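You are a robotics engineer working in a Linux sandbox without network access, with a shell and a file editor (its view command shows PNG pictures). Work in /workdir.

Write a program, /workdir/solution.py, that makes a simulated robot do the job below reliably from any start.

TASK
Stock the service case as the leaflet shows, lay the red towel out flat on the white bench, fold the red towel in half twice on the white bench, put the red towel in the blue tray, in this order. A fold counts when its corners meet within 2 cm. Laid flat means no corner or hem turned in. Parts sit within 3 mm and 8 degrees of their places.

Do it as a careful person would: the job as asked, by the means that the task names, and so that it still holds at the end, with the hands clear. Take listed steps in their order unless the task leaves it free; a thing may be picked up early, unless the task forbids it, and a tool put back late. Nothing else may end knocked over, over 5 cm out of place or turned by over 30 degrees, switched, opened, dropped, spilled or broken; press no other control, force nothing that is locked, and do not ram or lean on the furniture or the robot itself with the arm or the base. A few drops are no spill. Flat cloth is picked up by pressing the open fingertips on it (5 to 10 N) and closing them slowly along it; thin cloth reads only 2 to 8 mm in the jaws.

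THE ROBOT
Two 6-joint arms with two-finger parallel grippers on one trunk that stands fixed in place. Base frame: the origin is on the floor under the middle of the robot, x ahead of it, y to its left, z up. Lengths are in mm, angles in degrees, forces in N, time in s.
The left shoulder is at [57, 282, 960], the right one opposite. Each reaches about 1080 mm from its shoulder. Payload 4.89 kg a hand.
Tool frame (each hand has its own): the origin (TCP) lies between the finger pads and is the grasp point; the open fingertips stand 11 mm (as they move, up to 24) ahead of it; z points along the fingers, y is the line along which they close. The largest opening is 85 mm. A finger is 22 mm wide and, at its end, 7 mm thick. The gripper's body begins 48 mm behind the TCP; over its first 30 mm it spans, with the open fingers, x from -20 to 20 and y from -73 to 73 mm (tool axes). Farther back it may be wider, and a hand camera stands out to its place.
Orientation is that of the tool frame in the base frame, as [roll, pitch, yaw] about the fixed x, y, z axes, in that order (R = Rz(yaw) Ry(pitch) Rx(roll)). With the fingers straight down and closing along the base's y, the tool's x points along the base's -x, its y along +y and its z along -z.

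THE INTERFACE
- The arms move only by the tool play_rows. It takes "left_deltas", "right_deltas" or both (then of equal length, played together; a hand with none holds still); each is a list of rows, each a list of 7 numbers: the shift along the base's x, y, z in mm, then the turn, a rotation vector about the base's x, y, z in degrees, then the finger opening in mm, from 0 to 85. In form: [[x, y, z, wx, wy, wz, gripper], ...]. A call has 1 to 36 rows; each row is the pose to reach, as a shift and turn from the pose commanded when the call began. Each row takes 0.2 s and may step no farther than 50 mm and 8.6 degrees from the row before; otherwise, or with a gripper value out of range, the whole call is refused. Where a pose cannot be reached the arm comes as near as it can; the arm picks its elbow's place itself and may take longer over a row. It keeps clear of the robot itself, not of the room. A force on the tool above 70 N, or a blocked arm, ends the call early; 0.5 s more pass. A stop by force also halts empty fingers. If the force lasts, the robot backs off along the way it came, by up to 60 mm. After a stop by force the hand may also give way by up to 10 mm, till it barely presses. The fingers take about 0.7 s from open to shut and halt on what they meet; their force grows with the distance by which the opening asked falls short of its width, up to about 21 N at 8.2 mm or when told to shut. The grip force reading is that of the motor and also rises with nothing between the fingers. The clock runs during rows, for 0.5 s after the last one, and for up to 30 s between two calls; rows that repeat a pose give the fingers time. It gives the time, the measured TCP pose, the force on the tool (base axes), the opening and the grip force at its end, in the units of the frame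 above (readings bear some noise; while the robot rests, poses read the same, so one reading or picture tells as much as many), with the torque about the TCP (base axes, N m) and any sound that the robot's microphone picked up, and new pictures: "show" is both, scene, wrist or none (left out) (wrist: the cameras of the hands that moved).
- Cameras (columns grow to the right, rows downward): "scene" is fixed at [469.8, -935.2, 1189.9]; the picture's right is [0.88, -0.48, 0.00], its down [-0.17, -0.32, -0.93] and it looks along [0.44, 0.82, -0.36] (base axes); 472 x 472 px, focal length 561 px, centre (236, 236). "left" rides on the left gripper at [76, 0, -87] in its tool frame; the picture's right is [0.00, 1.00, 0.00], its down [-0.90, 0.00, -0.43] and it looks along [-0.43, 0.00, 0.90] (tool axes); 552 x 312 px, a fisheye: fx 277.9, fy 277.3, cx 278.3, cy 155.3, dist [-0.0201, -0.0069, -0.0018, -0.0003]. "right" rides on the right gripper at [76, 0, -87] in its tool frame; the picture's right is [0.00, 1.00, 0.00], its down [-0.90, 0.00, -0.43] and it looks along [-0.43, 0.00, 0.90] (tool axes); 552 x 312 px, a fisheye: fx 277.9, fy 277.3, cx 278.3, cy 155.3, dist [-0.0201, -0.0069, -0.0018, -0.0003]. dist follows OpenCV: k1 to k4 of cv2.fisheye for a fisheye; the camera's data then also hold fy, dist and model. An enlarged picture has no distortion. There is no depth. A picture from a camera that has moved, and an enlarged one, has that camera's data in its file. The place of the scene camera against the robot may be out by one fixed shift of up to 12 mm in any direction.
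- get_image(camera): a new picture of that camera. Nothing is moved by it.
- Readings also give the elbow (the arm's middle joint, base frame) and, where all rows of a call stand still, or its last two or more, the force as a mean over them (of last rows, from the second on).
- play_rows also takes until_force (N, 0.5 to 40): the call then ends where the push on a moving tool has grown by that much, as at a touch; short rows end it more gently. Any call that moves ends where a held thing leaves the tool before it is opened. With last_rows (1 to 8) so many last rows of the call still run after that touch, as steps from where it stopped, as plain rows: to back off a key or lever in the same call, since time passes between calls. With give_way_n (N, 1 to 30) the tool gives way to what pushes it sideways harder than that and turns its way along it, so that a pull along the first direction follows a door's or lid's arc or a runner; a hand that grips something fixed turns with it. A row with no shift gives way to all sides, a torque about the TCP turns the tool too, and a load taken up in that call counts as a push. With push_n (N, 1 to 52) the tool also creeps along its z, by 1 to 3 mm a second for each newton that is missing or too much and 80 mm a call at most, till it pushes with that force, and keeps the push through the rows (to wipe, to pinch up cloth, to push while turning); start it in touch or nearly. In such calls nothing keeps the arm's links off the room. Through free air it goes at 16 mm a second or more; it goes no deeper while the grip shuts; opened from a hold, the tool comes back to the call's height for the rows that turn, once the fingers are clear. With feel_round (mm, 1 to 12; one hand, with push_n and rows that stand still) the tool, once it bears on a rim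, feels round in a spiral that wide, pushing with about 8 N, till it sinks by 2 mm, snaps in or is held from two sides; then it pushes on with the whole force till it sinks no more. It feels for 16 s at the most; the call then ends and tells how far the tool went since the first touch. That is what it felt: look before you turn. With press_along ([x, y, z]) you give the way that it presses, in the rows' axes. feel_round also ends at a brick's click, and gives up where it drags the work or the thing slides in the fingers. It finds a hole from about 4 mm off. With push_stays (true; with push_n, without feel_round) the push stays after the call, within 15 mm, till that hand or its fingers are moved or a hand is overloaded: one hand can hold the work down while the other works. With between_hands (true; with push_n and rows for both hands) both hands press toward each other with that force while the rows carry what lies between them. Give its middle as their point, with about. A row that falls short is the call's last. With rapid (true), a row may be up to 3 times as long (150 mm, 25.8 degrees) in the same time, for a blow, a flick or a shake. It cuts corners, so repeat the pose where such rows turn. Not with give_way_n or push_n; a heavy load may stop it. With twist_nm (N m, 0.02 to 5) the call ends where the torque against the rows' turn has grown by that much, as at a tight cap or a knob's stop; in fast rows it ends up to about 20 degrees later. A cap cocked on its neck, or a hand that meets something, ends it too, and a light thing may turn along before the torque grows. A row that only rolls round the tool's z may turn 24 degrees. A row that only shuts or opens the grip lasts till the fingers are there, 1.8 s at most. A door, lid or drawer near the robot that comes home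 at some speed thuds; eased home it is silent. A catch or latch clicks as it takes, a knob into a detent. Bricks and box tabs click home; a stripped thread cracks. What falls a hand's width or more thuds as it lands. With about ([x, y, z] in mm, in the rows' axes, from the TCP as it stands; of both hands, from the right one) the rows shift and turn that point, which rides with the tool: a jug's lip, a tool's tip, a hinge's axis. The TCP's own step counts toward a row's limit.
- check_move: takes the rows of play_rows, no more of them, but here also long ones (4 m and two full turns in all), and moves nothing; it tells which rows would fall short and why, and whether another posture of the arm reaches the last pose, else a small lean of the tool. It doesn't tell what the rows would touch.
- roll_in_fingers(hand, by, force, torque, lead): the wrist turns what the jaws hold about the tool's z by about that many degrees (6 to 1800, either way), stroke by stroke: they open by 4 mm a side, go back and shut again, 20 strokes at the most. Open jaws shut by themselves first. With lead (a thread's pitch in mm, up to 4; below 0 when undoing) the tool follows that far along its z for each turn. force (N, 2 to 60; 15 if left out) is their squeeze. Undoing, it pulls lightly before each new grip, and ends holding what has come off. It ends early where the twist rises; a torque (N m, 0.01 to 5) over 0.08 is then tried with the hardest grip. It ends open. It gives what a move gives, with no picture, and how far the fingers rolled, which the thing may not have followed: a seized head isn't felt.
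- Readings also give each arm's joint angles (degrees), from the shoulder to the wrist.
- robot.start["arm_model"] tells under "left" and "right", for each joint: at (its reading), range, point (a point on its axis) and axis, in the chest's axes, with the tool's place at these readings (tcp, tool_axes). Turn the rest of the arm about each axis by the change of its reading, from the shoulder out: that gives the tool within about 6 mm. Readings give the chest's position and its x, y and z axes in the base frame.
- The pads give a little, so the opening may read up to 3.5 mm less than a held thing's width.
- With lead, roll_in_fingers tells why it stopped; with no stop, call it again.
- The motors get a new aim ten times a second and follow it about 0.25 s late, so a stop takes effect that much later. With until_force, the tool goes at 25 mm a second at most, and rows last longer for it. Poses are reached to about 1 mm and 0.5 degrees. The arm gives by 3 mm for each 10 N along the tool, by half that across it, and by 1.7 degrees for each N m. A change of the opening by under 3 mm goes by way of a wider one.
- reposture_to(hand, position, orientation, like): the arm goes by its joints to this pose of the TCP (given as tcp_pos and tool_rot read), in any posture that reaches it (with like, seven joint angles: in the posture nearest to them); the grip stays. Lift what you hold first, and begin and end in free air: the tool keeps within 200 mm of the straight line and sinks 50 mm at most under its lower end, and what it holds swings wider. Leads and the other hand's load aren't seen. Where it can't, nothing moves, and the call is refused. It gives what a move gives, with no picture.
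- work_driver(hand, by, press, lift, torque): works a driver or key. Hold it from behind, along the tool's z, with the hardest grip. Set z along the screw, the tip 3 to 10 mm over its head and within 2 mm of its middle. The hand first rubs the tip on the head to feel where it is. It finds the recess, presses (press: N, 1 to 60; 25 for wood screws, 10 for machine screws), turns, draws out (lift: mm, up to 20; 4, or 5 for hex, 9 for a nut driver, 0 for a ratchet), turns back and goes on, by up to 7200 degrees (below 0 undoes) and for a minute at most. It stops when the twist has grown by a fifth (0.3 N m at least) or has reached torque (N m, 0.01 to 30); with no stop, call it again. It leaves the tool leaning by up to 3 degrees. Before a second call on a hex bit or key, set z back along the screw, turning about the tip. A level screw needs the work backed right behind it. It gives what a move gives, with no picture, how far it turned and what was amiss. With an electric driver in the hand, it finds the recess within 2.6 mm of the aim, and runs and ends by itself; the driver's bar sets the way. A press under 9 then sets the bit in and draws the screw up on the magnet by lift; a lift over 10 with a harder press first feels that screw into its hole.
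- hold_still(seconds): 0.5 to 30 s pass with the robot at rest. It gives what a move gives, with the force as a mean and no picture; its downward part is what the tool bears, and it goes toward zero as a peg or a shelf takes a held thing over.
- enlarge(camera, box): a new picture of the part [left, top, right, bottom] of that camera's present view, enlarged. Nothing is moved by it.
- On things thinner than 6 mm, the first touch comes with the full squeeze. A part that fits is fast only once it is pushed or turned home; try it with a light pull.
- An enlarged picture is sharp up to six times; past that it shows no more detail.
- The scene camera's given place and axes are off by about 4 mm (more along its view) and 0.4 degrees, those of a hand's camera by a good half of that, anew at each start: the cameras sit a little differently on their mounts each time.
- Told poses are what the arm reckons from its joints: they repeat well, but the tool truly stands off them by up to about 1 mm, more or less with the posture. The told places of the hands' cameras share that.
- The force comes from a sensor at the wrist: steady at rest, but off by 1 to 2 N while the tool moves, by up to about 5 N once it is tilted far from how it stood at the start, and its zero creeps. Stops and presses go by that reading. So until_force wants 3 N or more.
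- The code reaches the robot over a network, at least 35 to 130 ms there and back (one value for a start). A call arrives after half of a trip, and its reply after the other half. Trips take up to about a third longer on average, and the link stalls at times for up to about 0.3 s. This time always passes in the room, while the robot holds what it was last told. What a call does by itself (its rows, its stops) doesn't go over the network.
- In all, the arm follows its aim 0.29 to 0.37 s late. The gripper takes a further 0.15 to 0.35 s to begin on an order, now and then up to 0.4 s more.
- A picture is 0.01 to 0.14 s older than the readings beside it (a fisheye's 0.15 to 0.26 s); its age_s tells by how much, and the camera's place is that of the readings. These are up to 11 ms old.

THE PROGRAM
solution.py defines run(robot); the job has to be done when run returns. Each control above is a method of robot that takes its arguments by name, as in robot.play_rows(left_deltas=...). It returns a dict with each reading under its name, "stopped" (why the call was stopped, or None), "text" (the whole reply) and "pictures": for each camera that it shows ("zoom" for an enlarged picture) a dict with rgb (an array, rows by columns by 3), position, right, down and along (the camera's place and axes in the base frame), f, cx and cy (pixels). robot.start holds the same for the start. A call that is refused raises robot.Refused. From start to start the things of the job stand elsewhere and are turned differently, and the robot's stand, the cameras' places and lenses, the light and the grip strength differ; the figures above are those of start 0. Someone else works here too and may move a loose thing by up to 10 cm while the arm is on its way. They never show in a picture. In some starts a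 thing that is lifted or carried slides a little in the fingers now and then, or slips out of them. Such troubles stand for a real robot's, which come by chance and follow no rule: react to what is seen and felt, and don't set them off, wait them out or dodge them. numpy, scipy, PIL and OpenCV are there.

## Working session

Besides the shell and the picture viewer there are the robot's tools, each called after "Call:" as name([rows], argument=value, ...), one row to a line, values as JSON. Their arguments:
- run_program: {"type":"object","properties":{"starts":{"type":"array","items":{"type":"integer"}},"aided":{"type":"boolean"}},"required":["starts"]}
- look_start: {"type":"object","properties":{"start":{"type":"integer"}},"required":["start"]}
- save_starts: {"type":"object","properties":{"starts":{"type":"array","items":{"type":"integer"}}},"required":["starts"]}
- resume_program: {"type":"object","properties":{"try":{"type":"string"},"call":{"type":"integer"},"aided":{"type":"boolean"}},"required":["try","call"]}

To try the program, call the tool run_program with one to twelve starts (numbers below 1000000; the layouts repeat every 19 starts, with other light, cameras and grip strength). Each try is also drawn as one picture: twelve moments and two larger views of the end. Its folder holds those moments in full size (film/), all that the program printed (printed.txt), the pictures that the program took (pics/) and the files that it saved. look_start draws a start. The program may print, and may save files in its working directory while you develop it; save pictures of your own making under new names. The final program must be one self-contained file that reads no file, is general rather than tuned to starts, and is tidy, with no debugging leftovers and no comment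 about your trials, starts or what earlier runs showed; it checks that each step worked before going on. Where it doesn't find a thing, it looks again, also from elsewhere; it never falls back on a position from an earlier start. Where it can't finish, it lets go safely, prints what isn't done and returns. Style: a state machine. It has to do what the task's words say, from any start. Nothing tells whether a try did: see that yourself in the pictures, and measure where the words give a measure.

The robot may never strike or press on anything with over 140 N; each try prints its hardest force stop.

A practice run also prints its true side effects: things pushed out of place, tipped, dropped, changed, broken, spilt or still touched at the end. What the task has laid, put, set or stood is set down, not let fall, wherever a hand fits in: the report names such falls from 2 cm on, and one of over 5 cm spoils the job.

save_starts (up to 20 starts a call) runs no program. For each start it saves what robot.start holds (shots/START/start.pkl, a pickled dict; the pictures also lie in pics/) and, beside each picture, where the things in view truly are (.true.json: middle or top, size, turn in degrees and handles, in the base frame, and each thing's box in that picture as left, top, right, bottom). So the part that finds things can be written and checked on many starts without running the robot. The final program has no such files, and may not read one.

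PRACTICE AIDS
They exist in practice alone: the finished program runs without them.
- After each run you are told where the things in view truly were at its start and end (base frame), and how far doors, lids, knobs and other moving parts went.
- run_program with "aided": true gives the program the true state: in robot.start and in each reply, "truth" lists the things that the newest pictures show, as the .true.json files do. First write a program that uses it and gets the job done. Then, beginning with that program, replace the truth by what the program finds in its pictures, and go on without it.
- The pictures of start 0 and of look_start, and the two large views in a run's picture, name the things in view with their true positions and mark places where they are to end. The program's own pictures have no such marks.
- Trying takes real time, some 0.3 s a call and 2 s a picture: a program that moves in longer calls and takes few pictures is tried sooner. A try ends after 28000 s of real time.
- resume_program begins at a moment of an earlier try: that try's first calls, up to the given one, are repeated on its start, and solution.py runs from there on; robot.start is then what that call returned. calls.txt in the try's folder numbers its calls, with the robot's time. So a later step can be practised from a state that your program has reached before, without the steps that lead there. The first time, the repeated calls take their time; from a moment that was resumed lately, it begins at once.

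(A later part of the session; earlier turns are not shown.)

```bash
cd /workdir && wc -l src/*.py dev/*.py && cat src/10_geometry.py src/20_robot.py
```

```text
    82 src/10_geometry.py
   224 src/20_robot.py
   218 src/30_shapes.py
   224 src/40_vision.py
   129 src/50_finding.py
   123 src/55_scene.py
   211 src/60_stocking.py
    67 src/70_outline.py
   216 src/80_towel.py
    21 src/90_job.py
  1482 dev/_all.py
    66 dev/aided1.py
    33 dev/base.py
    45 dev/cloth0.py
    33 dev/collect.py
    25 dev/e1.py
     8 dev/e2.py
    41 dev/e3.py
    11 dev/e4.py
    19 dev/e5.py
    47 dev/e6.py
    43 dev/e6lib.py
    19 dev/e7.py
     7 dev/e8.py
    55 dev/hook.py
    15 dev/layouts.py
    33 dev/lib.py
    73 dev/meas_case.py
    14 dev/meas_parts.py
    15 dev/mont.py
     9 dev/resume.py
     7 dev/show.py
     6 dev/t1.py
    23 dev/t2.py
    11 dev/t3.py
    30 dev/t4.py
    32 dev/t5.py
    10 dev/t6.py
     5 dev/t7.py
  3732 total
"""Stocks the service case, lays the red towel flat, folds it twice and puts it in the blue tray.

Lengths are in mm, angles in degrees, forces in N. A pose is a 4 x 4 matrix in the base frame.
"""
import itertools
from collections import Counter
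from dataclasses import dataclass

import cv2
import numpy as np
from scipy import ndimage
from scipy.spatial.transform import Rotation

HANDS = ("left", "right")
UP = np.array([0.0, 0.0, 1.0])


# ---------------------------------------------------------------- geometry

def shift(x=0.0, y=0.0, z=0.0):
    pose = np.eye(4)
    pose[:3, 3] = x, y, z
    return pose


def turn(x=0.0, y=0.0, z=0.0):
    """The pose that turns by this rotation vector."""
    pose = np.eye(4)
    pose[:3, :3] = cv2.Rodrigues(np.radians([x, y, z]))[0]
    return pose


def turn_about(point, vector):
    return shift(*point) @ turn(*vector) @ shift(*-np.asarray(point))


def inverse(pose):
    return np.linalg.inv(pose)


def placed(pose, points):
    return np.asarray(points) @ pose[:3, :3].T + pose[:3, 3]


def rotation_vector(pose):
    return Rotation.from_matrix(pose[:3, :3]).as_rotvec(degrees=True)


def length(vectors):
    return np.linalg.norm(vectors, axis=-1)


def unit(vectors):
    return vectors / np.maximum(length(vectors), 1e-9)[..., None]


def wrapped(angle, period=360.0):
    return (angle + period / 2) % period - period / 2


def bearing(vector):
    return float(np.degrees(np.arctan2(vector[1], vector[0])))


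def heading(angle):
    return np.array([np.cos(np.radians(angle)), np.sin(np.radians(angle))])


def angle_between(a, b):
    return np.degrees(np.arccos(np.clip((unit(a) * unit(b)).sum(-1), -1, 1)))


def swing(a, b):
    """The shortest turn that takes direction a to direction b."""
    return turn(*(unit(np.cross(a, b)) * angle_between(a, b)))


def tool_pose(position, yaw=0.0, lean=0.0):
    """Fingers down, the camera facing along yaw, the fingertips swung that way by lean."""
    return shift(*position) @ turn(z=yaw) @ turn(y=180.0 - lean)


# ---------------------------------------------------------------- the robot

WIDE_OPEN = 85.0
PAD_HALF_WIDTH = 11.0
KNUCKLE_RADIUS = 75.0
SIDE = {"left": 1, "right": -1}


class Trouble(Exception):
    """A step did not go as planned."""


def other_hand(hand):
    return HANDS[hand == "left"]


def fingertip(gap):
    """How far the fingertips stand ahead of the TCP at this opening."""
    return np.sqrt(57.0 ** 2 - (gap / 2 - 5.5) ** 2) - 33.0


def hand_boxes(gap):
    """The hand as boxes in its tool frame: rows of low corner and high corner."""
    tip, inner = fingertip(gap), gap / 2
    finger = [((-11, inner, tip - 40), (11, inner + 7.5, tip)),
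              ((-8, inner, tip - 42), (8, inner + 14, tip - 6)),
              ((-15, inner, tip - 62), (15, inner + 33, tip - 40)),
              ((-20, inner + 5, -100), (20, max(inner + 33, 60), tip - 62))]
    mirrored = [((a[0], -b[1], a[2]), (b[0], -a[1], b[2])) for a, b in finger]
    body = [((-20, -68, -100), (20, 68, -48)), ((-39, -39, -300), (39, 39, -98)),
            ((-56, -18, -119), (-29, 18, -81)), ((30, -15, -125), (99, 15, -82))]
    return np.array(finger + mirrored + body, float)


def hand_distance(boxes, points):
    """Distance from points in the tool frame to the nearest box; below 0 inside."""
    beyond = np.maximum(boxes[:, None, 0] - points, points - boxes[:, None, 1])
    return (length(np.maximum(beyond, 0)) + np.minimum(beyond.max(-1), 0)).min(0)


class Arm:
    """What one arm can reach in the posture that it starts in."""

    def __init__(self, model, chest):
        points, axes = np.array(model["point"]) + chest, unit(np.array(model["axis"]))
        across = axes[1]
        flat = points - np.outer(points @ across, across)
        self.base, self.bench_edge = points[0], 590.0
        self.offset = (points[5] - points[0]) @ across
        self.upper, self.fore = length(flat[3] - flat[1]), length(flat[4] - flat[3])
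        self.wrist = abs((points[6] - points[5]) @ axes[5])
        self.hand = abs((np.array(model["tcp"]) + chest - points[5]) @ axes[6])
        self.bend_limit, self.roll_limit = model["range"][4][1], model["range"][6][1]

    def azimuth(self, pose):
        centre = pose[:3, 3] - self.hand * pose[:3, 2] - self.base
        return bearing(centre) - np.degrees(np.arcsin(self.offset / max(length(centre[:2]), 200.0)))

    def knuckles(self, pose):
        """The middles of the three wrist joints, from the forearm's end outward."""
        across = np.append(heading(self.azimuth(pose) + 90), 0)
        last = pose[:3, 3] - self.hand * pose[:3, 2]
        middle = last - self.wrist * unit(np.cross(pose[:3, 2], across))
        return np.array([middle - self.offset * across, middle, last])

    def slack(self, pose):
        """Room to spare at this tool pose; below 0 where the arm cannot take it or would meet the bench."""
        knuckles = self.knuckles(pose)
        outward = np.append(heading(self.azimuth(pose)), 0)
        end, link = knuckles[0] - self.base, knuckles[2] - knuckles[1]
        span = length(end)
        opening = np.arccos(np.clip((span ** 2 + self.fore ** 2 - self.upper ** 2) / (2 * span * self.fore), -1, 1))
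        bend = np.degrees(np.arctan2(end @ outward, end[2]) + opening + np.arctan2(link[2], link @ outward))
        roll = angle_between(pose[:3, 0], -link)
        sideways = abs(90 - angle_between(pose[:3, 2], np.cross(UP, outward)))
        over_bench = np.hypot(np.maximum(self.bench_edge - knuckles[:, 0], 0), np.maximum(knuckles[:, 2] - BENCH_HEIGHT, 0))
        return min(self.upper + self.fore - 8 - span, span - 260, 3 * (self.bend_limit - 4 - bend),
                   3 * (self.roll_limit - 6 - roll), 3 * (68 - sideways), over_bench.min() - KNUCKLE_RADIUS)

    def reaching(self, tips, gap=0.0, level=False):
        """The tool pose for this pose of the fingertips, leant outward as far as the reach needs; else None.

        With level, it leans only about the line along which the fingers close.
        """
        axis = np.append(heading(self.azimuth(tips) + 90), 0)
        if level:
            axis = tips[:3, 1] * np.sign(tips[:3, 1] @ axis)
        for lean in range(0, 32 if level else 52, 2):
            pose = turn_about(tips[:3, 3], -lean * axis) @ tips @ shift(z=-fingertip(gap))
            if self.slack(pose) > 3:
                return pose
        return None

    def path(self, start, end):
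        """A straight path as a function of 0..1 that rolls the wrist the way its range allows."""
        def split(pose):
            lean = swing(-UP, pose[:3, 2])
            middle = self.azimuth(pose)
            yaw = middle + wrapped(bearing(-(inverse(lean) @ pose)[:3, 0]) - middle)
            return np.r_[pose[:3, 3], rotation_vector(lean), yaw]

        def at(share):
            v = first + share * (last - first)
            return shift(*v[:3]) @ turn(*v[3:6]) @ tool_pose((0, 0, 0), v[6])

        first, last = split(start), split(end)
        change = last - first
        return at, length(change[:3]), length(change[3:6]) + abs(change[6])


class Rig:
    """The robot's controls, in terms of poses."""

    def __init__(self, robot):
        self.robot = robot
        self.reading = robot.start
        chest = np.array(robot.start["chest position"])
        self.arm = {hand: Arm(robot.start["arm_model"][hand], chest) for hand in HANDS}
        self.grip = {hand: min(self.gap(hand), WIDE_OPEN) for hand in HANDS}
        self.lens = robot.start["pictures"]
        self.mount = {hand: inverse(self.pose(hand)) @ camera_pose(self.lens[hand]) for hand in HANDS}
        self.mount_error = {hand: np.eye(4) for hand in HANDS}
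        self.balance = {hand: white_balance(self.lens[hand]["rgb"]) for hand in HANDS}

    def pose(self, hand):
        pose = shift(*self.reading[hand + "_tcp_pos"])
        pose[:3, :3] = Rotation.from_euler("xyz", self.reading[hand + "_tool_rot"], degrees=True).as_matrix()
        return pose

    def gap(self, hand):
        return self.reading[hand + "_finger_gap"]

    def force(self, hand):
        return np.array(self.reading[hand + "_force"])

    def play(self, tracks, **options):
        """Plays, for each hand, a list of (pose, opening). Returns why it stopped early, or None."""
        count = len(next(iter(tracks.values())))
        origin = {hand: self.pose(hand) for hand in tracks}
        done = 0
        while done < count:
            rows = {hand: [] for hand in tracks}
            for index in range(done, min(done + 36, count)):
                for hand, track in tracks.items():
                    pose, self.grip[hand] = track[index]
                    rows[hand].append([float(v) for v in (
                        *(pose[:3, 3] - origin[hand][:3, 3]),
                        *rotation_vector(pose @ inverse(origin[hand])), self.grip[hand])])
                done = index + 1
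                if any(length(np.array(r[-1][3:6])) > 120 for r in rows.values()):
                    break
            self.reading = self.robot.play_rows(**{hand + "_deltas": r for hand, r in rows.items()}, **options)
            if self.reading["stopped"]:
                return self.reading["stopped"]
            origin = {hand: track[done - 1][0] for hand, track in tracks.items()}
        return None

    def move(self, goals, speed=220.0, grip=None, rest=0, **options):
        """Moves hands together along straight lines through their goal poses."""
        goals = {hand: [self.pose(hand), *np.reshape(poses, (-1, 4, 4))] for hand, poses in goals.items()}
        tracks = {hand: [] for hand in goals}
        for leg in range(1, len(next(iter(goals.values())))):
            paths = {hand: self.arm[hand].path(*poses[leg - 1:leg + 1]) for hand, poses in goals.items()}
            count = max(int(np.ceil(max(way / (0.2 * speed), angle / 7.5, 1))) for _, way, angle in paths.values())
            for hand, (at, _, _) in paths.items():
                opening = self.grip[hand] if grip is None else grip
                tracks[hand] += [(at(row / count), opening) for row in range(1, count + 1)]
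        return self.play({hand: track + track[-1:] * rest for hand, track in tracks.items()}, **options)

    def go(self, goals, speed=220.0, grip=None, rest=0):
        """A move through free air, which has to arrive."""
        stopped = self.move(goals, speed, grip, rest)
        for hand, poses in goals.items():
            if stopped or length((self.pose(hand) - np.reshape(poses, (-1, 4, 4))[-1])[:3, 3]) > 8:
                raise Trouble(stopped or f"the {hand} hand did not get where it was sent")

    def raised(self, hand, pose, height):
        """The pose lifted to at least this height, drawn toward the shoulder as far as the reach needs."""
        arm, pose = self.arm[hand], shift(z=max(height - pose[2, 3], 0)) @ pose
        inward = unit(arm.base[:2] - pose[:2, 3])
        nearer = (shift(*(inward * way)) @ pose for way in range(0, 300, 4))
        return next((near for near in nearer if arm.slack(near) > 2), pose)

    def travel(self, goals, height, grip=None, speed=220.0):
        """Rises to a height, crosses over and comes down to the goals."""
        self.go({hand: [self.raised(hand, self.pose(hand), height), self.raised(hand, goal, height), goal]
                 for hand, goal in goals.items()}, speed, grip, rest=1)

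    def park(self, hand):
        goal = tool_pose((520, SIDE[hand] * 470, 1050))
        if length((self.pose(hand) - goal)[:3, 3]) > 20:
            self.travel({hand: goal}, BENCH_HEIGHT + 170)

    def settle(self, hand, goal):
        """Takes out what is left between the hand and its goal in free air."""
        for _ in range(3):
            error = inverse(goal) @ self.pose(hand)
            if length(error[:3, 3]) < 0.3 and length(rotation_vector(error)) < 0.3:
                break
            self.move({hand: goal}, speed=60, rest=1)

    def set_grip(self, hands, opening, steps=1):
        self.play({hand: [(self.pose(hand), gap) for gap in
                          [*np.linspace(np.clip(self.gap(hand), 0, WIDE_OPEN), opening, steps + 1)[1:], opening, opening]]
                   for hand in hands})

    def look(self, hand, box):
        """An enlarged picture of a part of the hand camera's view."""
        picture = self.robot.enlarge(camera=hand, box=[int(v) for v in box])["pictures"]["zoom"]
        return View(picture, hand, self.pose(hand), self.gap(hand), self.mount_error[hand], self.balance[hand])

    def look_at(self, hand, points, margin=15.0):
        """An enlarged picture that holds these points with a margin round them."""
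        lens = self.lens[hand]
        seen = placed(inverse(self.pose(hand) @ self.mount[hand]), np.reshape(points, (-1, 3)))
        angle = np.radians(angle_between(seen, UP))
        angle = angle * np.polyval([*lens["dist"][::-1], 1], angle ** 2)
        pixels = unit(seen[:, :2]) * angle[:, None] * lens["f"] + (lens["cx"], lens["cy"])
        size = np.array(lens["rgb"].shape[1::-1])
        middle = np.clip((pixels.max(0) + pixels.min(0)) / 2, 30, size - 30)
        half = np.maximum(np.ptp(pixels, axis=0) / 2 + margin * lens["f"] / length(seen).mean(), 46)
        return self.look(hand, [*np.maximum(middle - half, 0), *np.minimum(middle + half, size)])
```

```bash
cd /workdir && cat src/30_shapes.py src/40_vision.py
```

```text
# ---------------------------------------------------------------- the things

def spaced(low, high, step):
    count = max(int(round((high - low) / step)), 1)
    return low + (np.arange(count) + 0.5) * (high - low) / count


def ring(radius, step):
    angles = spaced(0, 2 * np.pi, min(step / radius, 0.5))
    return np.c_[np.cos(angles), np.sin(angles), 0 * angles]


@dataclass
class Round:
    """An upright cylinder or blunt cone, maybe bored through."""
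    colour: str
    bottom: float
    top: float
    radius: float
    top_radius: float = None
    bore: float = 0.0
    at: tuple = (0.0, 0.0)
    footed: bool = True

    def __post_init__(self):
        self.top_radius = self.top_radius or self.radius
        self.origin = np.append(self.at, 0.0)

    def radius_at(self, z):
        return np.interp(z, [self.bottom, self.top], [self.radius, self.top_radius])

    def depth(self, points):
        r, z = length(points[..., :2] - self.at), points[..., 2]
        depth = np.minimum(self.radius_at(z) - r, np.minimum(z - self.bottom, self.top - z))
        return np.minimum(depth, r - self.bore) if self.bore else depth

    def edges(self, eye, step):
        rims = [(self.top_radius, self.top), (self.bore, self.top), (self.radius * self.footed, self.bottom)]
        for radius, z in rims:
            if radius:
                out = ring(radius, step)
                yield self.origin + radius * out + z * UP, np.cross(UP, out)
        taper = (self.top_radius - self.radius) / (self.top - self.bottom)
        cosine = (self.radius + taper * (eye[2] - self.bottom)) / max(length(eye[:2] - self.at), 1e-6)
        if abs(cosine) < 0.9:
            foreshortening = length(unit(eye - self.origin)[:2])
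            z = spaced(self.bottom, self.top, step / foreshortening)[:, None]
            for side in (1, -1):
                out = np.append(heading(bearing(eye[:2] - self.at) + side * np.degrees(np.arccos(cosine))), 0)
                yield self.origin + self.radius_at(z) * out + z * UP, unit(taper * out + UP) + 0 * z

    def skin(self, step):
        for z in spaced(self.bottom, self.top, step):
            yield self.origin + self.radius_at(z) * ring(self.radius_at(z), step) + z * UP
        for outer, z in ((self.top_radius, self.top), (self.radius, self.bottom)):
            for radius in spaced(self.bore, outer, step):
                yield self.origin + radius * ring(radius, step) + z * UP


@dataclass
class Block:
    """An upright box with blunt corners, or only its four walls."""
    colour: str
    bottom: float
    top: float
    half: tuple
    wall: float = 0.0
    at: tuple = (0.0, 0.0)
    footed: bool = True
    corner: float = 0.5

    def depth(self, points):
        inward, z = (self.half - np.abs(points[..., :2] - self.at)).min(-1), points[..., 2]
        depth = np.minimum(inward, np.minimum(z - self.bottom, self.top - z))
        return np.minimum(depth, self.wall - inward) if self.wall else depth

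    def frame(self, inset, z, step):
        for axis, side in itertools.product((0, 1), (1, -1)):
            reach = self.half[axis] - max(inset, self.corner)
            along = spaced(-reach, reach, step)[:, None]
            middle = np.append(self.at, z) + side * (self.half[1 - axis] - inset) * np.eye(3)[1 - axis]
            yield middle + along * np.eye(3)[axis], np.eye(3)[axis] + 0 * along

    def edges(self, eye, step):
        yield from self.frame(0, self.top, step)
        if self.wall:
            yield from self.frame(self.wall, self.top, step)
        if self.footed:
            yield from self.frame(0, self.bottom, step)
            z = spaced(self.bottom, self.top, step / max(length(unit(eye)[:2]), 0.1))[:, None]
            for signs in itertools.product((1, -1), repeat=2):
                yield np.append(np.multiply(signs, self.half) + self.at, 0) + z * UP, UP + 0 * z

    def skin(self, step):
        levels = [(0, z) for z in spaced(self.bottom, self.top, step)]
        levels += itertools.product(spaced(0, self.wall or min(self.half), step), (self.top, self.bottom))
        for inset, z in levels:
            yield from (points for points, _ in self.frame(inset, z, step))


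class Shape:
    """A rigid thing made of Rounds and Blocks; its origin is the middle of its foot."""

    def __init__(self, *pieces, step=1.5):
        self.pieces, self.step = pieces, step
        skins = [np.vstack(list(piece.skin(2.5 * step))) for piece in pieces]
        points = np.vstack(skins)
        outside = self.depth(points) < 0.1
        self.points = points[outside]
        self.colours = np.repeat([piece.colour for piece in pieces], [len(s) for s in skins])[outside]
        self.height = max(piece.top for piece in pieces)
        self.size = length(np.ptp(self.points, axis=0))

    def depth(self, points):
        return np.max([piece.depth(points) for piece in self.pieces], axis=0)

    def hides(self, points, eye):
        """Which points, given in the shape's frame, the shape hides from the eye."""
        rays = unit(eye - points)
        box = np.array([[self.points.min(0), self.points.max(0)]])
        near, far = (t[0] for t in ray_spans(box, points, rays))
        near = np.maximum(near, 0)
        hidden = far > near
        steps = near[hidden, None] + (far - near)[hidden, None] * np.linspace(0.01, 1, 30) ** 1.5
        hidden[hidden] = (self.depth(points[hidden, None] + rays[hidden, None] * steps[..., None]) > 0.1).any(1)
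        return hidden

    def edges(self, eye):
        lines = [line for piece in self.pieces for line in piece.edges(eye, self.step)]
        return np.vstack([line[0] for line in lines]), np.vstack([line[1] for line in lines])


def ray_spans(boxes, starts, rays):
    """Where each ray enters and leaves each box."""
    spans = (boxes[:, :, None] - starts) / np.where(np.abs(rays) < 1e-9, 1e-9, rays)
    return spans.min(1).max(-1), spans.max(1).min(-1)


@dataclass(eq=False)
class Part:
    name: str
    shape: Shape
    seat: tuple = None        # where its foot belongs in the case
    mark: tuple = None        # the colour to spot it by, and that colour's height
    grip_heights: tuple = ()  # of the fingertips over its foot
    period: float = 0.0       # the turn after which it looks the same; 0 if any
    boxy: bool = False
    pose: np.ndarray = None   # where it stands; None while that is not known
    seated: bool = False

    @property
    def entry(self):
        """The height of the peg or the rim that it meets first; the pegs are in the case's front row."""
        return PEG_TOP if self.seat[1] < 0 else CASE_RIM


CASE_FLOOR, CASE_SHOULDER, CASE_RIM, PEG_TOP = 5.0, 17.0, 22.0, 32.0
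COLUMN, ROW = 64.0, 47.0


def leaflet():
    """The parts in the order of the leaflet's steps, with their seats as it shows them from above."""
    return [
        Part("swab tube", Shape(Round("green", 0, 71, 9.5), Round("white", 71, 82, 10)),
             (COLUMN, ROW, CASE_FLOOR), ("green", 35), (34, 48, 60)),
        Part("rod oil bottle", Shape(Round("white", 0, 47, 13), Round("white", 47, 54, 13, 6.8, footed=False),
                                     Round("red", 54, 63, 6.5), Round("red", 63, 76, 6.5, 1.8, footed=False)),
             (0, ROW, CASE_FLOOR), ("red", 63), (21, 31)),
        Part("belt carton", Shape(Block("blue", 0, 70, (25, 11))),
             (-COLUMN, ROW, CASE_FLOOR), ("blue", 40), (32, 43, 52), 180, True),
        Part("fuse carton", Shape(Block("orange", 0, 40, (18, 9))),
             (COLUMN, 0, CASE_FLOOR), ("orange", 22), (19, 25), 180, True),
        Part("grease pot", Shape(Round("red", 0, 26, 19), Round("red", 26, 37, 19.8),
                                 Block("white", 37, 37.2, (14, 6), footed=False)),
             (0, 0, CASE_FLOOR), ("red", 20), (19,), 180),
        Part("spare feed motor", Shape(Round("steel", 0, 44, 15.4), Round("dark", 44, 47, 15.4),
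                                       Round("brass", 51, 58, 6)),
             (-COLUMN, 0, CASE_FLOOR), ("brass", 55), (20, 29)),
        Part("small tape roll", Shape(Round("purple", 0, 19, 21.5, bore=14.2), Round("any", 0, 19, 14.2, bore=12.7)),
             (COLUMN, -ROW, CASE_SHOULDER), ("purple", 12), (2.5, 7)),
        Part("idler spring", Shape(Round("brass", 0, 41.5, 7.1, bore=5.6)),
             (0, -ROW, CASE_FLOOR), ("brass", 21), (14, 24)),
        Part("flanged idler", Shape(Round("white", 0, 3, 13, bore=3.5), Round("white", 3, 15, 10.5, bore=3.5),
                                    Round("white", 15, 18, 13, bore=3.5)),
             (-COLUMN, -ROW, CASE_SHOULDER), ("hole", 18), (1.5,)),
    ]


def cup(column, row, bore):
    return Round("dark", CASE_FLOOR, 21, bore + 2.6, bore=bore, at=(column * COLUMN, row * ROW), footed=False)


def bay(column, row, half):
    return Block("dark", CASE_FLOOR, 21, tuple(np.add(half, 2.8)), 2.8, (column * COLUMN, row * ROW), False, 3)


def peg(column, top, radius):
    return Round("dark", CASE_FLOOR, top, radius, at=(column * COLUMN, -ROW), footed=False)


CASE = Shape(Block("brass", 0, CASE_RIM, (103, 78), 3, footed=False, corner=10),
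             cup(1, 1, 10.3), cup(0, 1, 13.8), cup(0, 0, 19.8), cup(-1, 0, 16.3),
             bay(-1, 1, (25.7, 11.7)), bay(1, 0, (18.7, 9.7)),
             peg(1, CASE_SHOULDER, 19), peg(1, 31, 12.1), peg(0, 32, 4.6), peg(-1, CASE_SHOULDER, 8.8), peg(-1, 31, 3),
             step=3.0)
SPRING_STAND = Shape(Round("orange", 0, 6, 16), Round("any", 6, 17, 4, footed=False))
TRAY = Shape(Block("blue", 0, 30, (115, 95), 4, footed=False, corner=14), step=5.0)
BENCH_HALF = (345.0, 610.0)
BENCH = Shape(Block("any", -30, 0, BENCH_HALF, footed=False), step=10.0)
BENCH_HEIGHT = 740.0


def pad_sides(gap):
    """The bright side faces of the two finger pads, in the tool frame turned by 90 degrees about its y."""
    return Shape(*(Block("any", 10, 11, (16.9, 2.55), at=(19.35 - fingertip(gap), side * (gap / 2 + 4.18)),
                         footed=False, corner=1) for side in (1, -1)), step=0.8)


# ---------------------------------------------------------------- seeing

EDGE_BINS = 8
HUES = {"red": (-22, 12, 0.35), "orange": (9, 32, 0.45), "brass": (28, 62, 0.4), "green": (100, 170, 0.3),
        "blue": (195, 240, 0.4), "purple": (242, 300, 0.18)}


def camera_pose(picture):
    pose = shift(*picture["position"])
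    pose[:3, :3] = Rotation.from_matrix(np.array([picture["right"], picture["down"], picture["along"]]).T).as_matrix()
    return pose


def white_balance(rgb):
    """Gains that turn the bright, pale part of a picture grey."""
    pixels = np.reshape(rgb, (-1, 3)).astype(float)
    pale = pixels[(np.ptp(pixels, axis=1) < 0.35 * pixels.max(1)) & (pixels.min(1) > np.median(pixels.min(1)))]
    return pale.mean() / pale.mean(0) if len(pale) else np.ones(3)


class View:
    """One undistorted picture and the camera that took it."""

    def __init__(self, picture, hand, tool, gap, mount_error, balance):
        self.rgb = np.asarray(picture["rgb"], np.float32) * np.float32(balance)
        self.f, self.centre = picture["f"], np.array([picture["cx"], picture["cy"]]) - 0.5
        self.told = camera_pose(picture)
        self.pose = self.told @ mount_error
        self.hand, self.tool, self.gap = hand, tool, gap
        self.smooth = cv2.GaussianBlur(self.rgb, (0, 0), 1.0)
        self.masks, self.edge_maps = {}, None

    def pixels(self, points):
        """Pixels of points in the camera's own frame."""
        return points[..., :2] / np.maximum(points[..., 2:], 1.0) * self.f + self.centre

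    def project(self, points):
        return self.pixels(placed(inverse(self.pose), points))

    def on_plane(self, pixels, z):
        flat = (np.asarray(pixels, float) - self.centre) / self.f
        rays = np.concatenate([flat, np.ones_like(flat[..., :1])], -1) @ self.pose[:3, :3].T
        return self.pose[:3, 3] + rays * (z - self.pose[2, 3]) / np.minimum(rays[..., 2:], -1e-3)

    def frames(self, pixels, margin=3):
        return ((pixels > margin) & (pixels < np.array(self.rgb.shape[1::-1]) - 1 - margin)).all(-1)

    def index(self, pixels):
        whole = np.clip(np.round(pixels), 0, np.array(self.rgb.shape[1::-1]) - 1).astype(int)
        return whole[..., 1], whole[..., 0]

    def shows(self, points, things=(), margin=0.0):
        """Which points are in the picture, hidden neither by the hand nor by things (shape, pose)."""
        eye = self.pose[:3, 3]
        local, local_eye = placed(inverse(self.tool), points), placed(inverse(self.tool), eye)
        near, far = ray_spans(hand_boxes(self.gap)[:-1] + [[-margin], [margin]], local_eye, local - local_eye)
        shown = self.frames(self.project(points)) & ~((near < far) & (near < 0.99) & (far > 0)).any(0)
        for shape, pose in things:
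            shown[shown] = ~shape.hides(placed(inverse(pose), points[shown]), placed(inverse(pose), eye))
        return shown

    def past_hand(self):
        """The pixels that the hand does not cover."""
        if "past hand" not in self.masks:
            height, width = self.rgb.shape[:2]
            flat = (np.stack(np.meshgrid(spaced(0, width, 6), spaced(0, height, 6)), -1) - self.centre) / self.f
            points = placed(self.pose, 400 * np.dstack([flat, np.ones(flat.shape[:2])]))
            free = np.uint8(self.shows(points.reshape(-1, 3), margin=2.0).reshape(flat.shape[:2]))
            self.masks["past hand"] = cv2.resize(cv2.erode(free, None), (width, height)) > 0
        return self.masks["past hand"]

    def mask(self, colour):
        if colour not in self.masks:
            hue, saturation, value = cv2.split(cv2.cvtColor(self.smooth / 255, cv2.COLOR_RGB2HSV))
            if colour in HUES:
                low, high, least = HUES[colour]
                found = ((hue - low) % 360 < high - low) & (saturation > least) & (saturation * value > 0.055)
            elif colour == "hole":
                size = int(14 * self.f / 250) | 1
                around = cv2.morphologyEx(value, cv2.MORPH_CLOSE, np.ones((size, size), np.uint8))
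                found = (value < 0.72 * around) & (around > 0.3) & (saturation * value < 0.12)
            else:
                found = {"white": (saturation < 0.3) & (value > 0.2), "steel": (saturation < 0.4) & (value > 0.15),
                         "dark": (value < 0.5) & (saturation * value < 0.12), "any": value >= 0}[colour]
            self.masks[colour] = found
        return self.masks[colour]

    def blobs(self, colour, z, least, most):
        """Middles of the patches of a colour, taken to lie at height z, whose areas are within limits."""
        mask = cv2.morphologyEx(self.mask(colour).astype(np.uint8), cv2.MORPH_CLOSE, np.ones((3, 3), np.uint8))
        _, _, stats, middles = cv2.connectedComponentsWithStats(mask)
        points = self.on_plane(middles[1:], z)
        areas = stats[1:, cv2.CC_STAT_AREA] * (placed(inverse(self.pose), points)[:, 2] / self.f) ** 2
        return points[(areas > least) & (areas < most) & self.shows(points)]

    def edge_distances(self):
        """For each direction of the edge normal, the distance in pixels to the nearest such edge."""
        if self.edge_maps is None:
            dx, dy = cv2.Sobel(self.smooth, cv2.CV_32F, 1, 0), cv2.Sobel(self.smooth, cv2.CV_32F, 0, 1)
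            channel = (dx * dx + dy * dy).argmax(-1)[..., None]
            dx, dy = (np.take_along_axis(d, channel, -1)[..., 0] * 8 for d in (dx, dy))
            grain = max(np.percentile(np.hypot(dx, dy), 40), 28.0)
            edges = cv2.Canny(dx.astype(np.int16), dy.astype(np.int16), 2.5 * grain, 4.5 * grain, L2gradient=True) > 0
            angle = np.degrees(np.arctan2(dy, dx))
            self.edge_maps = np.array([
                cv2.distanceTransform(np.uint8(~(edges & (np.abs(wrapped(angle - k * 180 / EDGE_BINS, 180)) < 22))),
                                      cv2.DIST_L2, 3) for k in range(EDGE_BINS)])
        return self.edge_maps

    def outline(self, shape, pose, others=()):
        """The edge points of a shape that this view shows, and their directions, in the shape's frame."""
        points, directions = shape.edges(placed(inverse(pose), self.pose[:3, 3]))
        shown = self.shows(placed(pose, points), [(shape, pose), *others])
        return points[shown], directions[shown]

    def edge_offsets(self, pixels, normals, reach):
        """How far along its normal each pixel is from a clear edge; NaN where there is none."""
        steps = np.arange(-np.ceil(reach) - 1.5, np.ceil(reach) + 1.6, 0.5)
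        lines = np.float32(pixels[:, None] + normals[:, None] * steps[:, None])
        profile = cv2.remap(self.smooth, lines[..., 0], lines[..., 1], cv2.INTER_CUBIC, None, cv2.BORDER_REPLICATE)
        slope = length(profile[:, 2:] - profile[:, :-2])
        before, middle, after = slope[:, :-2], slope[:, 1:-1], slope[:, 2:]
        merit = np.sqrt(middle) * ((middle >= before) & (middle > after) & (middle > 2.5))
        merit = merit * np.exp(-(steps[2:-2] / reach) ** 2)
        pick = np.arange(len(pixels)), merit.argmax(1)
        fine = 0.25 * (after[pick] - before[pick]) / np.maximum(2 * middle[pick] - before[pick] - after[pick], 1e-6)
        return np.where(merit[pick] > 0, steps[2:-2][pick[1]] + fine, np.nan)


def edge_match(shape, pose, shifts, views, slack, others=()):
    """For each shift of the pose, the share of the outline that lies within about slack of an edge."""
    total, count = np.zeros(len(shifts)), 0
    for view in views:
        points, directions = view.outline(shape, pose, others)
        if not len(points):
            continue
        thin = slice(None, None, len(points) // 200 + 1)
        seen = inverse(view.pose) @ pose
        points, ahead = placed(seen, points[thin]), placed(seen, points[thin] + directions[thin])
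        along = view.pixels(ahead) - view.pixels(points)
        bins = np.round(np.arctan2(along[:, 0], -along[:, 1]) / np.pi * EDGE_BINS).astype(int) % EDGE_BINS
        pixels = view.pixels(points + (shifts @ view.pose[:3, :3])[:, None])
        distances = view.edge_distances()[(bins, *view.index(pixels))]
        total += np.exp(-(np.minimum(distances, 99) / np.hypot(slack * view.f / points[:, 2], 1.3)) ** 2).sum(1)
        count += len(points)
    return total / max(count, 25)


def colour_match(shape, pose, views, others=()):
    """How well the shape's colours agree with the pictures, 0 to 1, each colour counting alike."""
    hits = {colour: [] for colour in set(shape.colours)}
    points = placed(pose, shape.points)
    for view in views:
        shown = view.shows(points, [(shape, pose), *others])
        for colour, found in hits.items():
            pixels = view.project(points[shown & (shape.colours == colour)])
            cell = 2.5 * shape.step * view.f / length(pose[:3, 3] - view.pose[:3, 3])
            _, evenly = np.unique(np.round(pixels / cell), axis=0, return_index=True)
            found.extend(view.mask(colour)[view.index(pixels[evenly])])
    shares = [np.mean(found) for found in hits.values() if len(found) > 3]
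    return float(np.prod(shares) ** (1 / len(shares))) if shares else 0.0


def grid(reach, step):
    line = np.arange(-reach, reach + step / 2, step)
    return np.array([(x, y, 0.0) for x in line for y in line])


def search(shape, guesses, views, reach, step, others=(), plane=np.eye(4)):
    """The best of the guessed poses, each slid in a plane by up to reach. Returns (match, pose)."""
    shifts, best = grid(reach, step) @ plane[:3, :3].T, (-1.0, None)
    for guess in guesses:
        match = edge_match(shape, guess, shifts, views, step, others)
        if match.max() > best[0]:
            best = match.max(), shift(*shifts[match.argmax()]) @ guess
    return best


def align(scene, spread, reaches=(3.0, 2.0, 1.2, 0.8, 0.6), others=(), start=None):
    """Fits unknowns so that outlines meet the edges in the pictures.

    scene(x) lists (shape, its pose, view, camera pose); spread is how far each unknown is expected to stray.
    """
    spread = np.asarray(spread, float)
    x = np.zeros(len(spread)) if start is None else np.array(start, float)
    for reach in reaches:
        nudged = [scene(x + 0.01 * step) for step in np.eye(len(x))]
        slopes, gaps = [np.zeros((0, len(x)))], [np.zeros(0)]
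        for k, (shape, pose, view, camera) in enumerate(scene(x)):
            points, directions = view.outline(shape, pose, others)
            if not len(points):
                continue
            seen = placed(inverse(camera) @ pose, points)
            pixels = view.pixels(seen)
            normals = unit(view.pixels(placed(inverse(camera) @ pose, points + directions)) - pixels)[:, ::-1] * (1, -1)
            window = max(min(reach, 1.2 * shape.step) * view.f / np.median(seen[:, 2]), 1.5)
            offsets = view.edge_offsets(pixels, normals, window)
            slope = np.stack([((view.pixels(placed(inverse(s[k][3]) @ s[k][1], points)) - pixels) * normals).sum(1)
                              for s in nudged], 1) / 0.01
            slopes.append(slope[~np.isnan(offsets)] / window)
            gaps.append(offsets[~np.isnan(offsets)] / window)
        slope, gap, step = np.vstack(slopes), np.concatenate(gaps), np.zeros(len(x))
        for width in (1.0, 0.6, 0.4, 0.3, 0.3):
            weight = 1 / (1 + ((gap - slope @ step) / width) ** 2) ** 2
            step = np.linalg.solve((slope.T * weight) @ slope + np.diag(spread ** -2),
                                   (slope.T * weight) @ gap - x / spread ** 2)
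        x = x + step
    return x


def slid(pose, x):
    """A pose moved by x, y, z and turned about the upright through its origin."""
    return shift(*(pose[:3, 3] + x[:3])) @ turn(z=x[3]) @ shift(*-pose[:3, 3]) @ pose


def refine(shape, pose, views, spread=(10, 10, 0.01, 20), others=(), reaches=(3.0, 2.0, 1.2, 0.8, 0.6)):
    """The exact pose of a thing that stands on the bench."""
    return slid(pose, align(lambda x: [(shape, slid(pose, x), v, v.pose) for v in views], spread, reaches, others))


def likeness(shape, pose, views, others=()):
    return edge_match(shape, pose, np.zeros((1, 3)), views, 0.6, others)[0] * colour_match(shape, pose, views, others)
```

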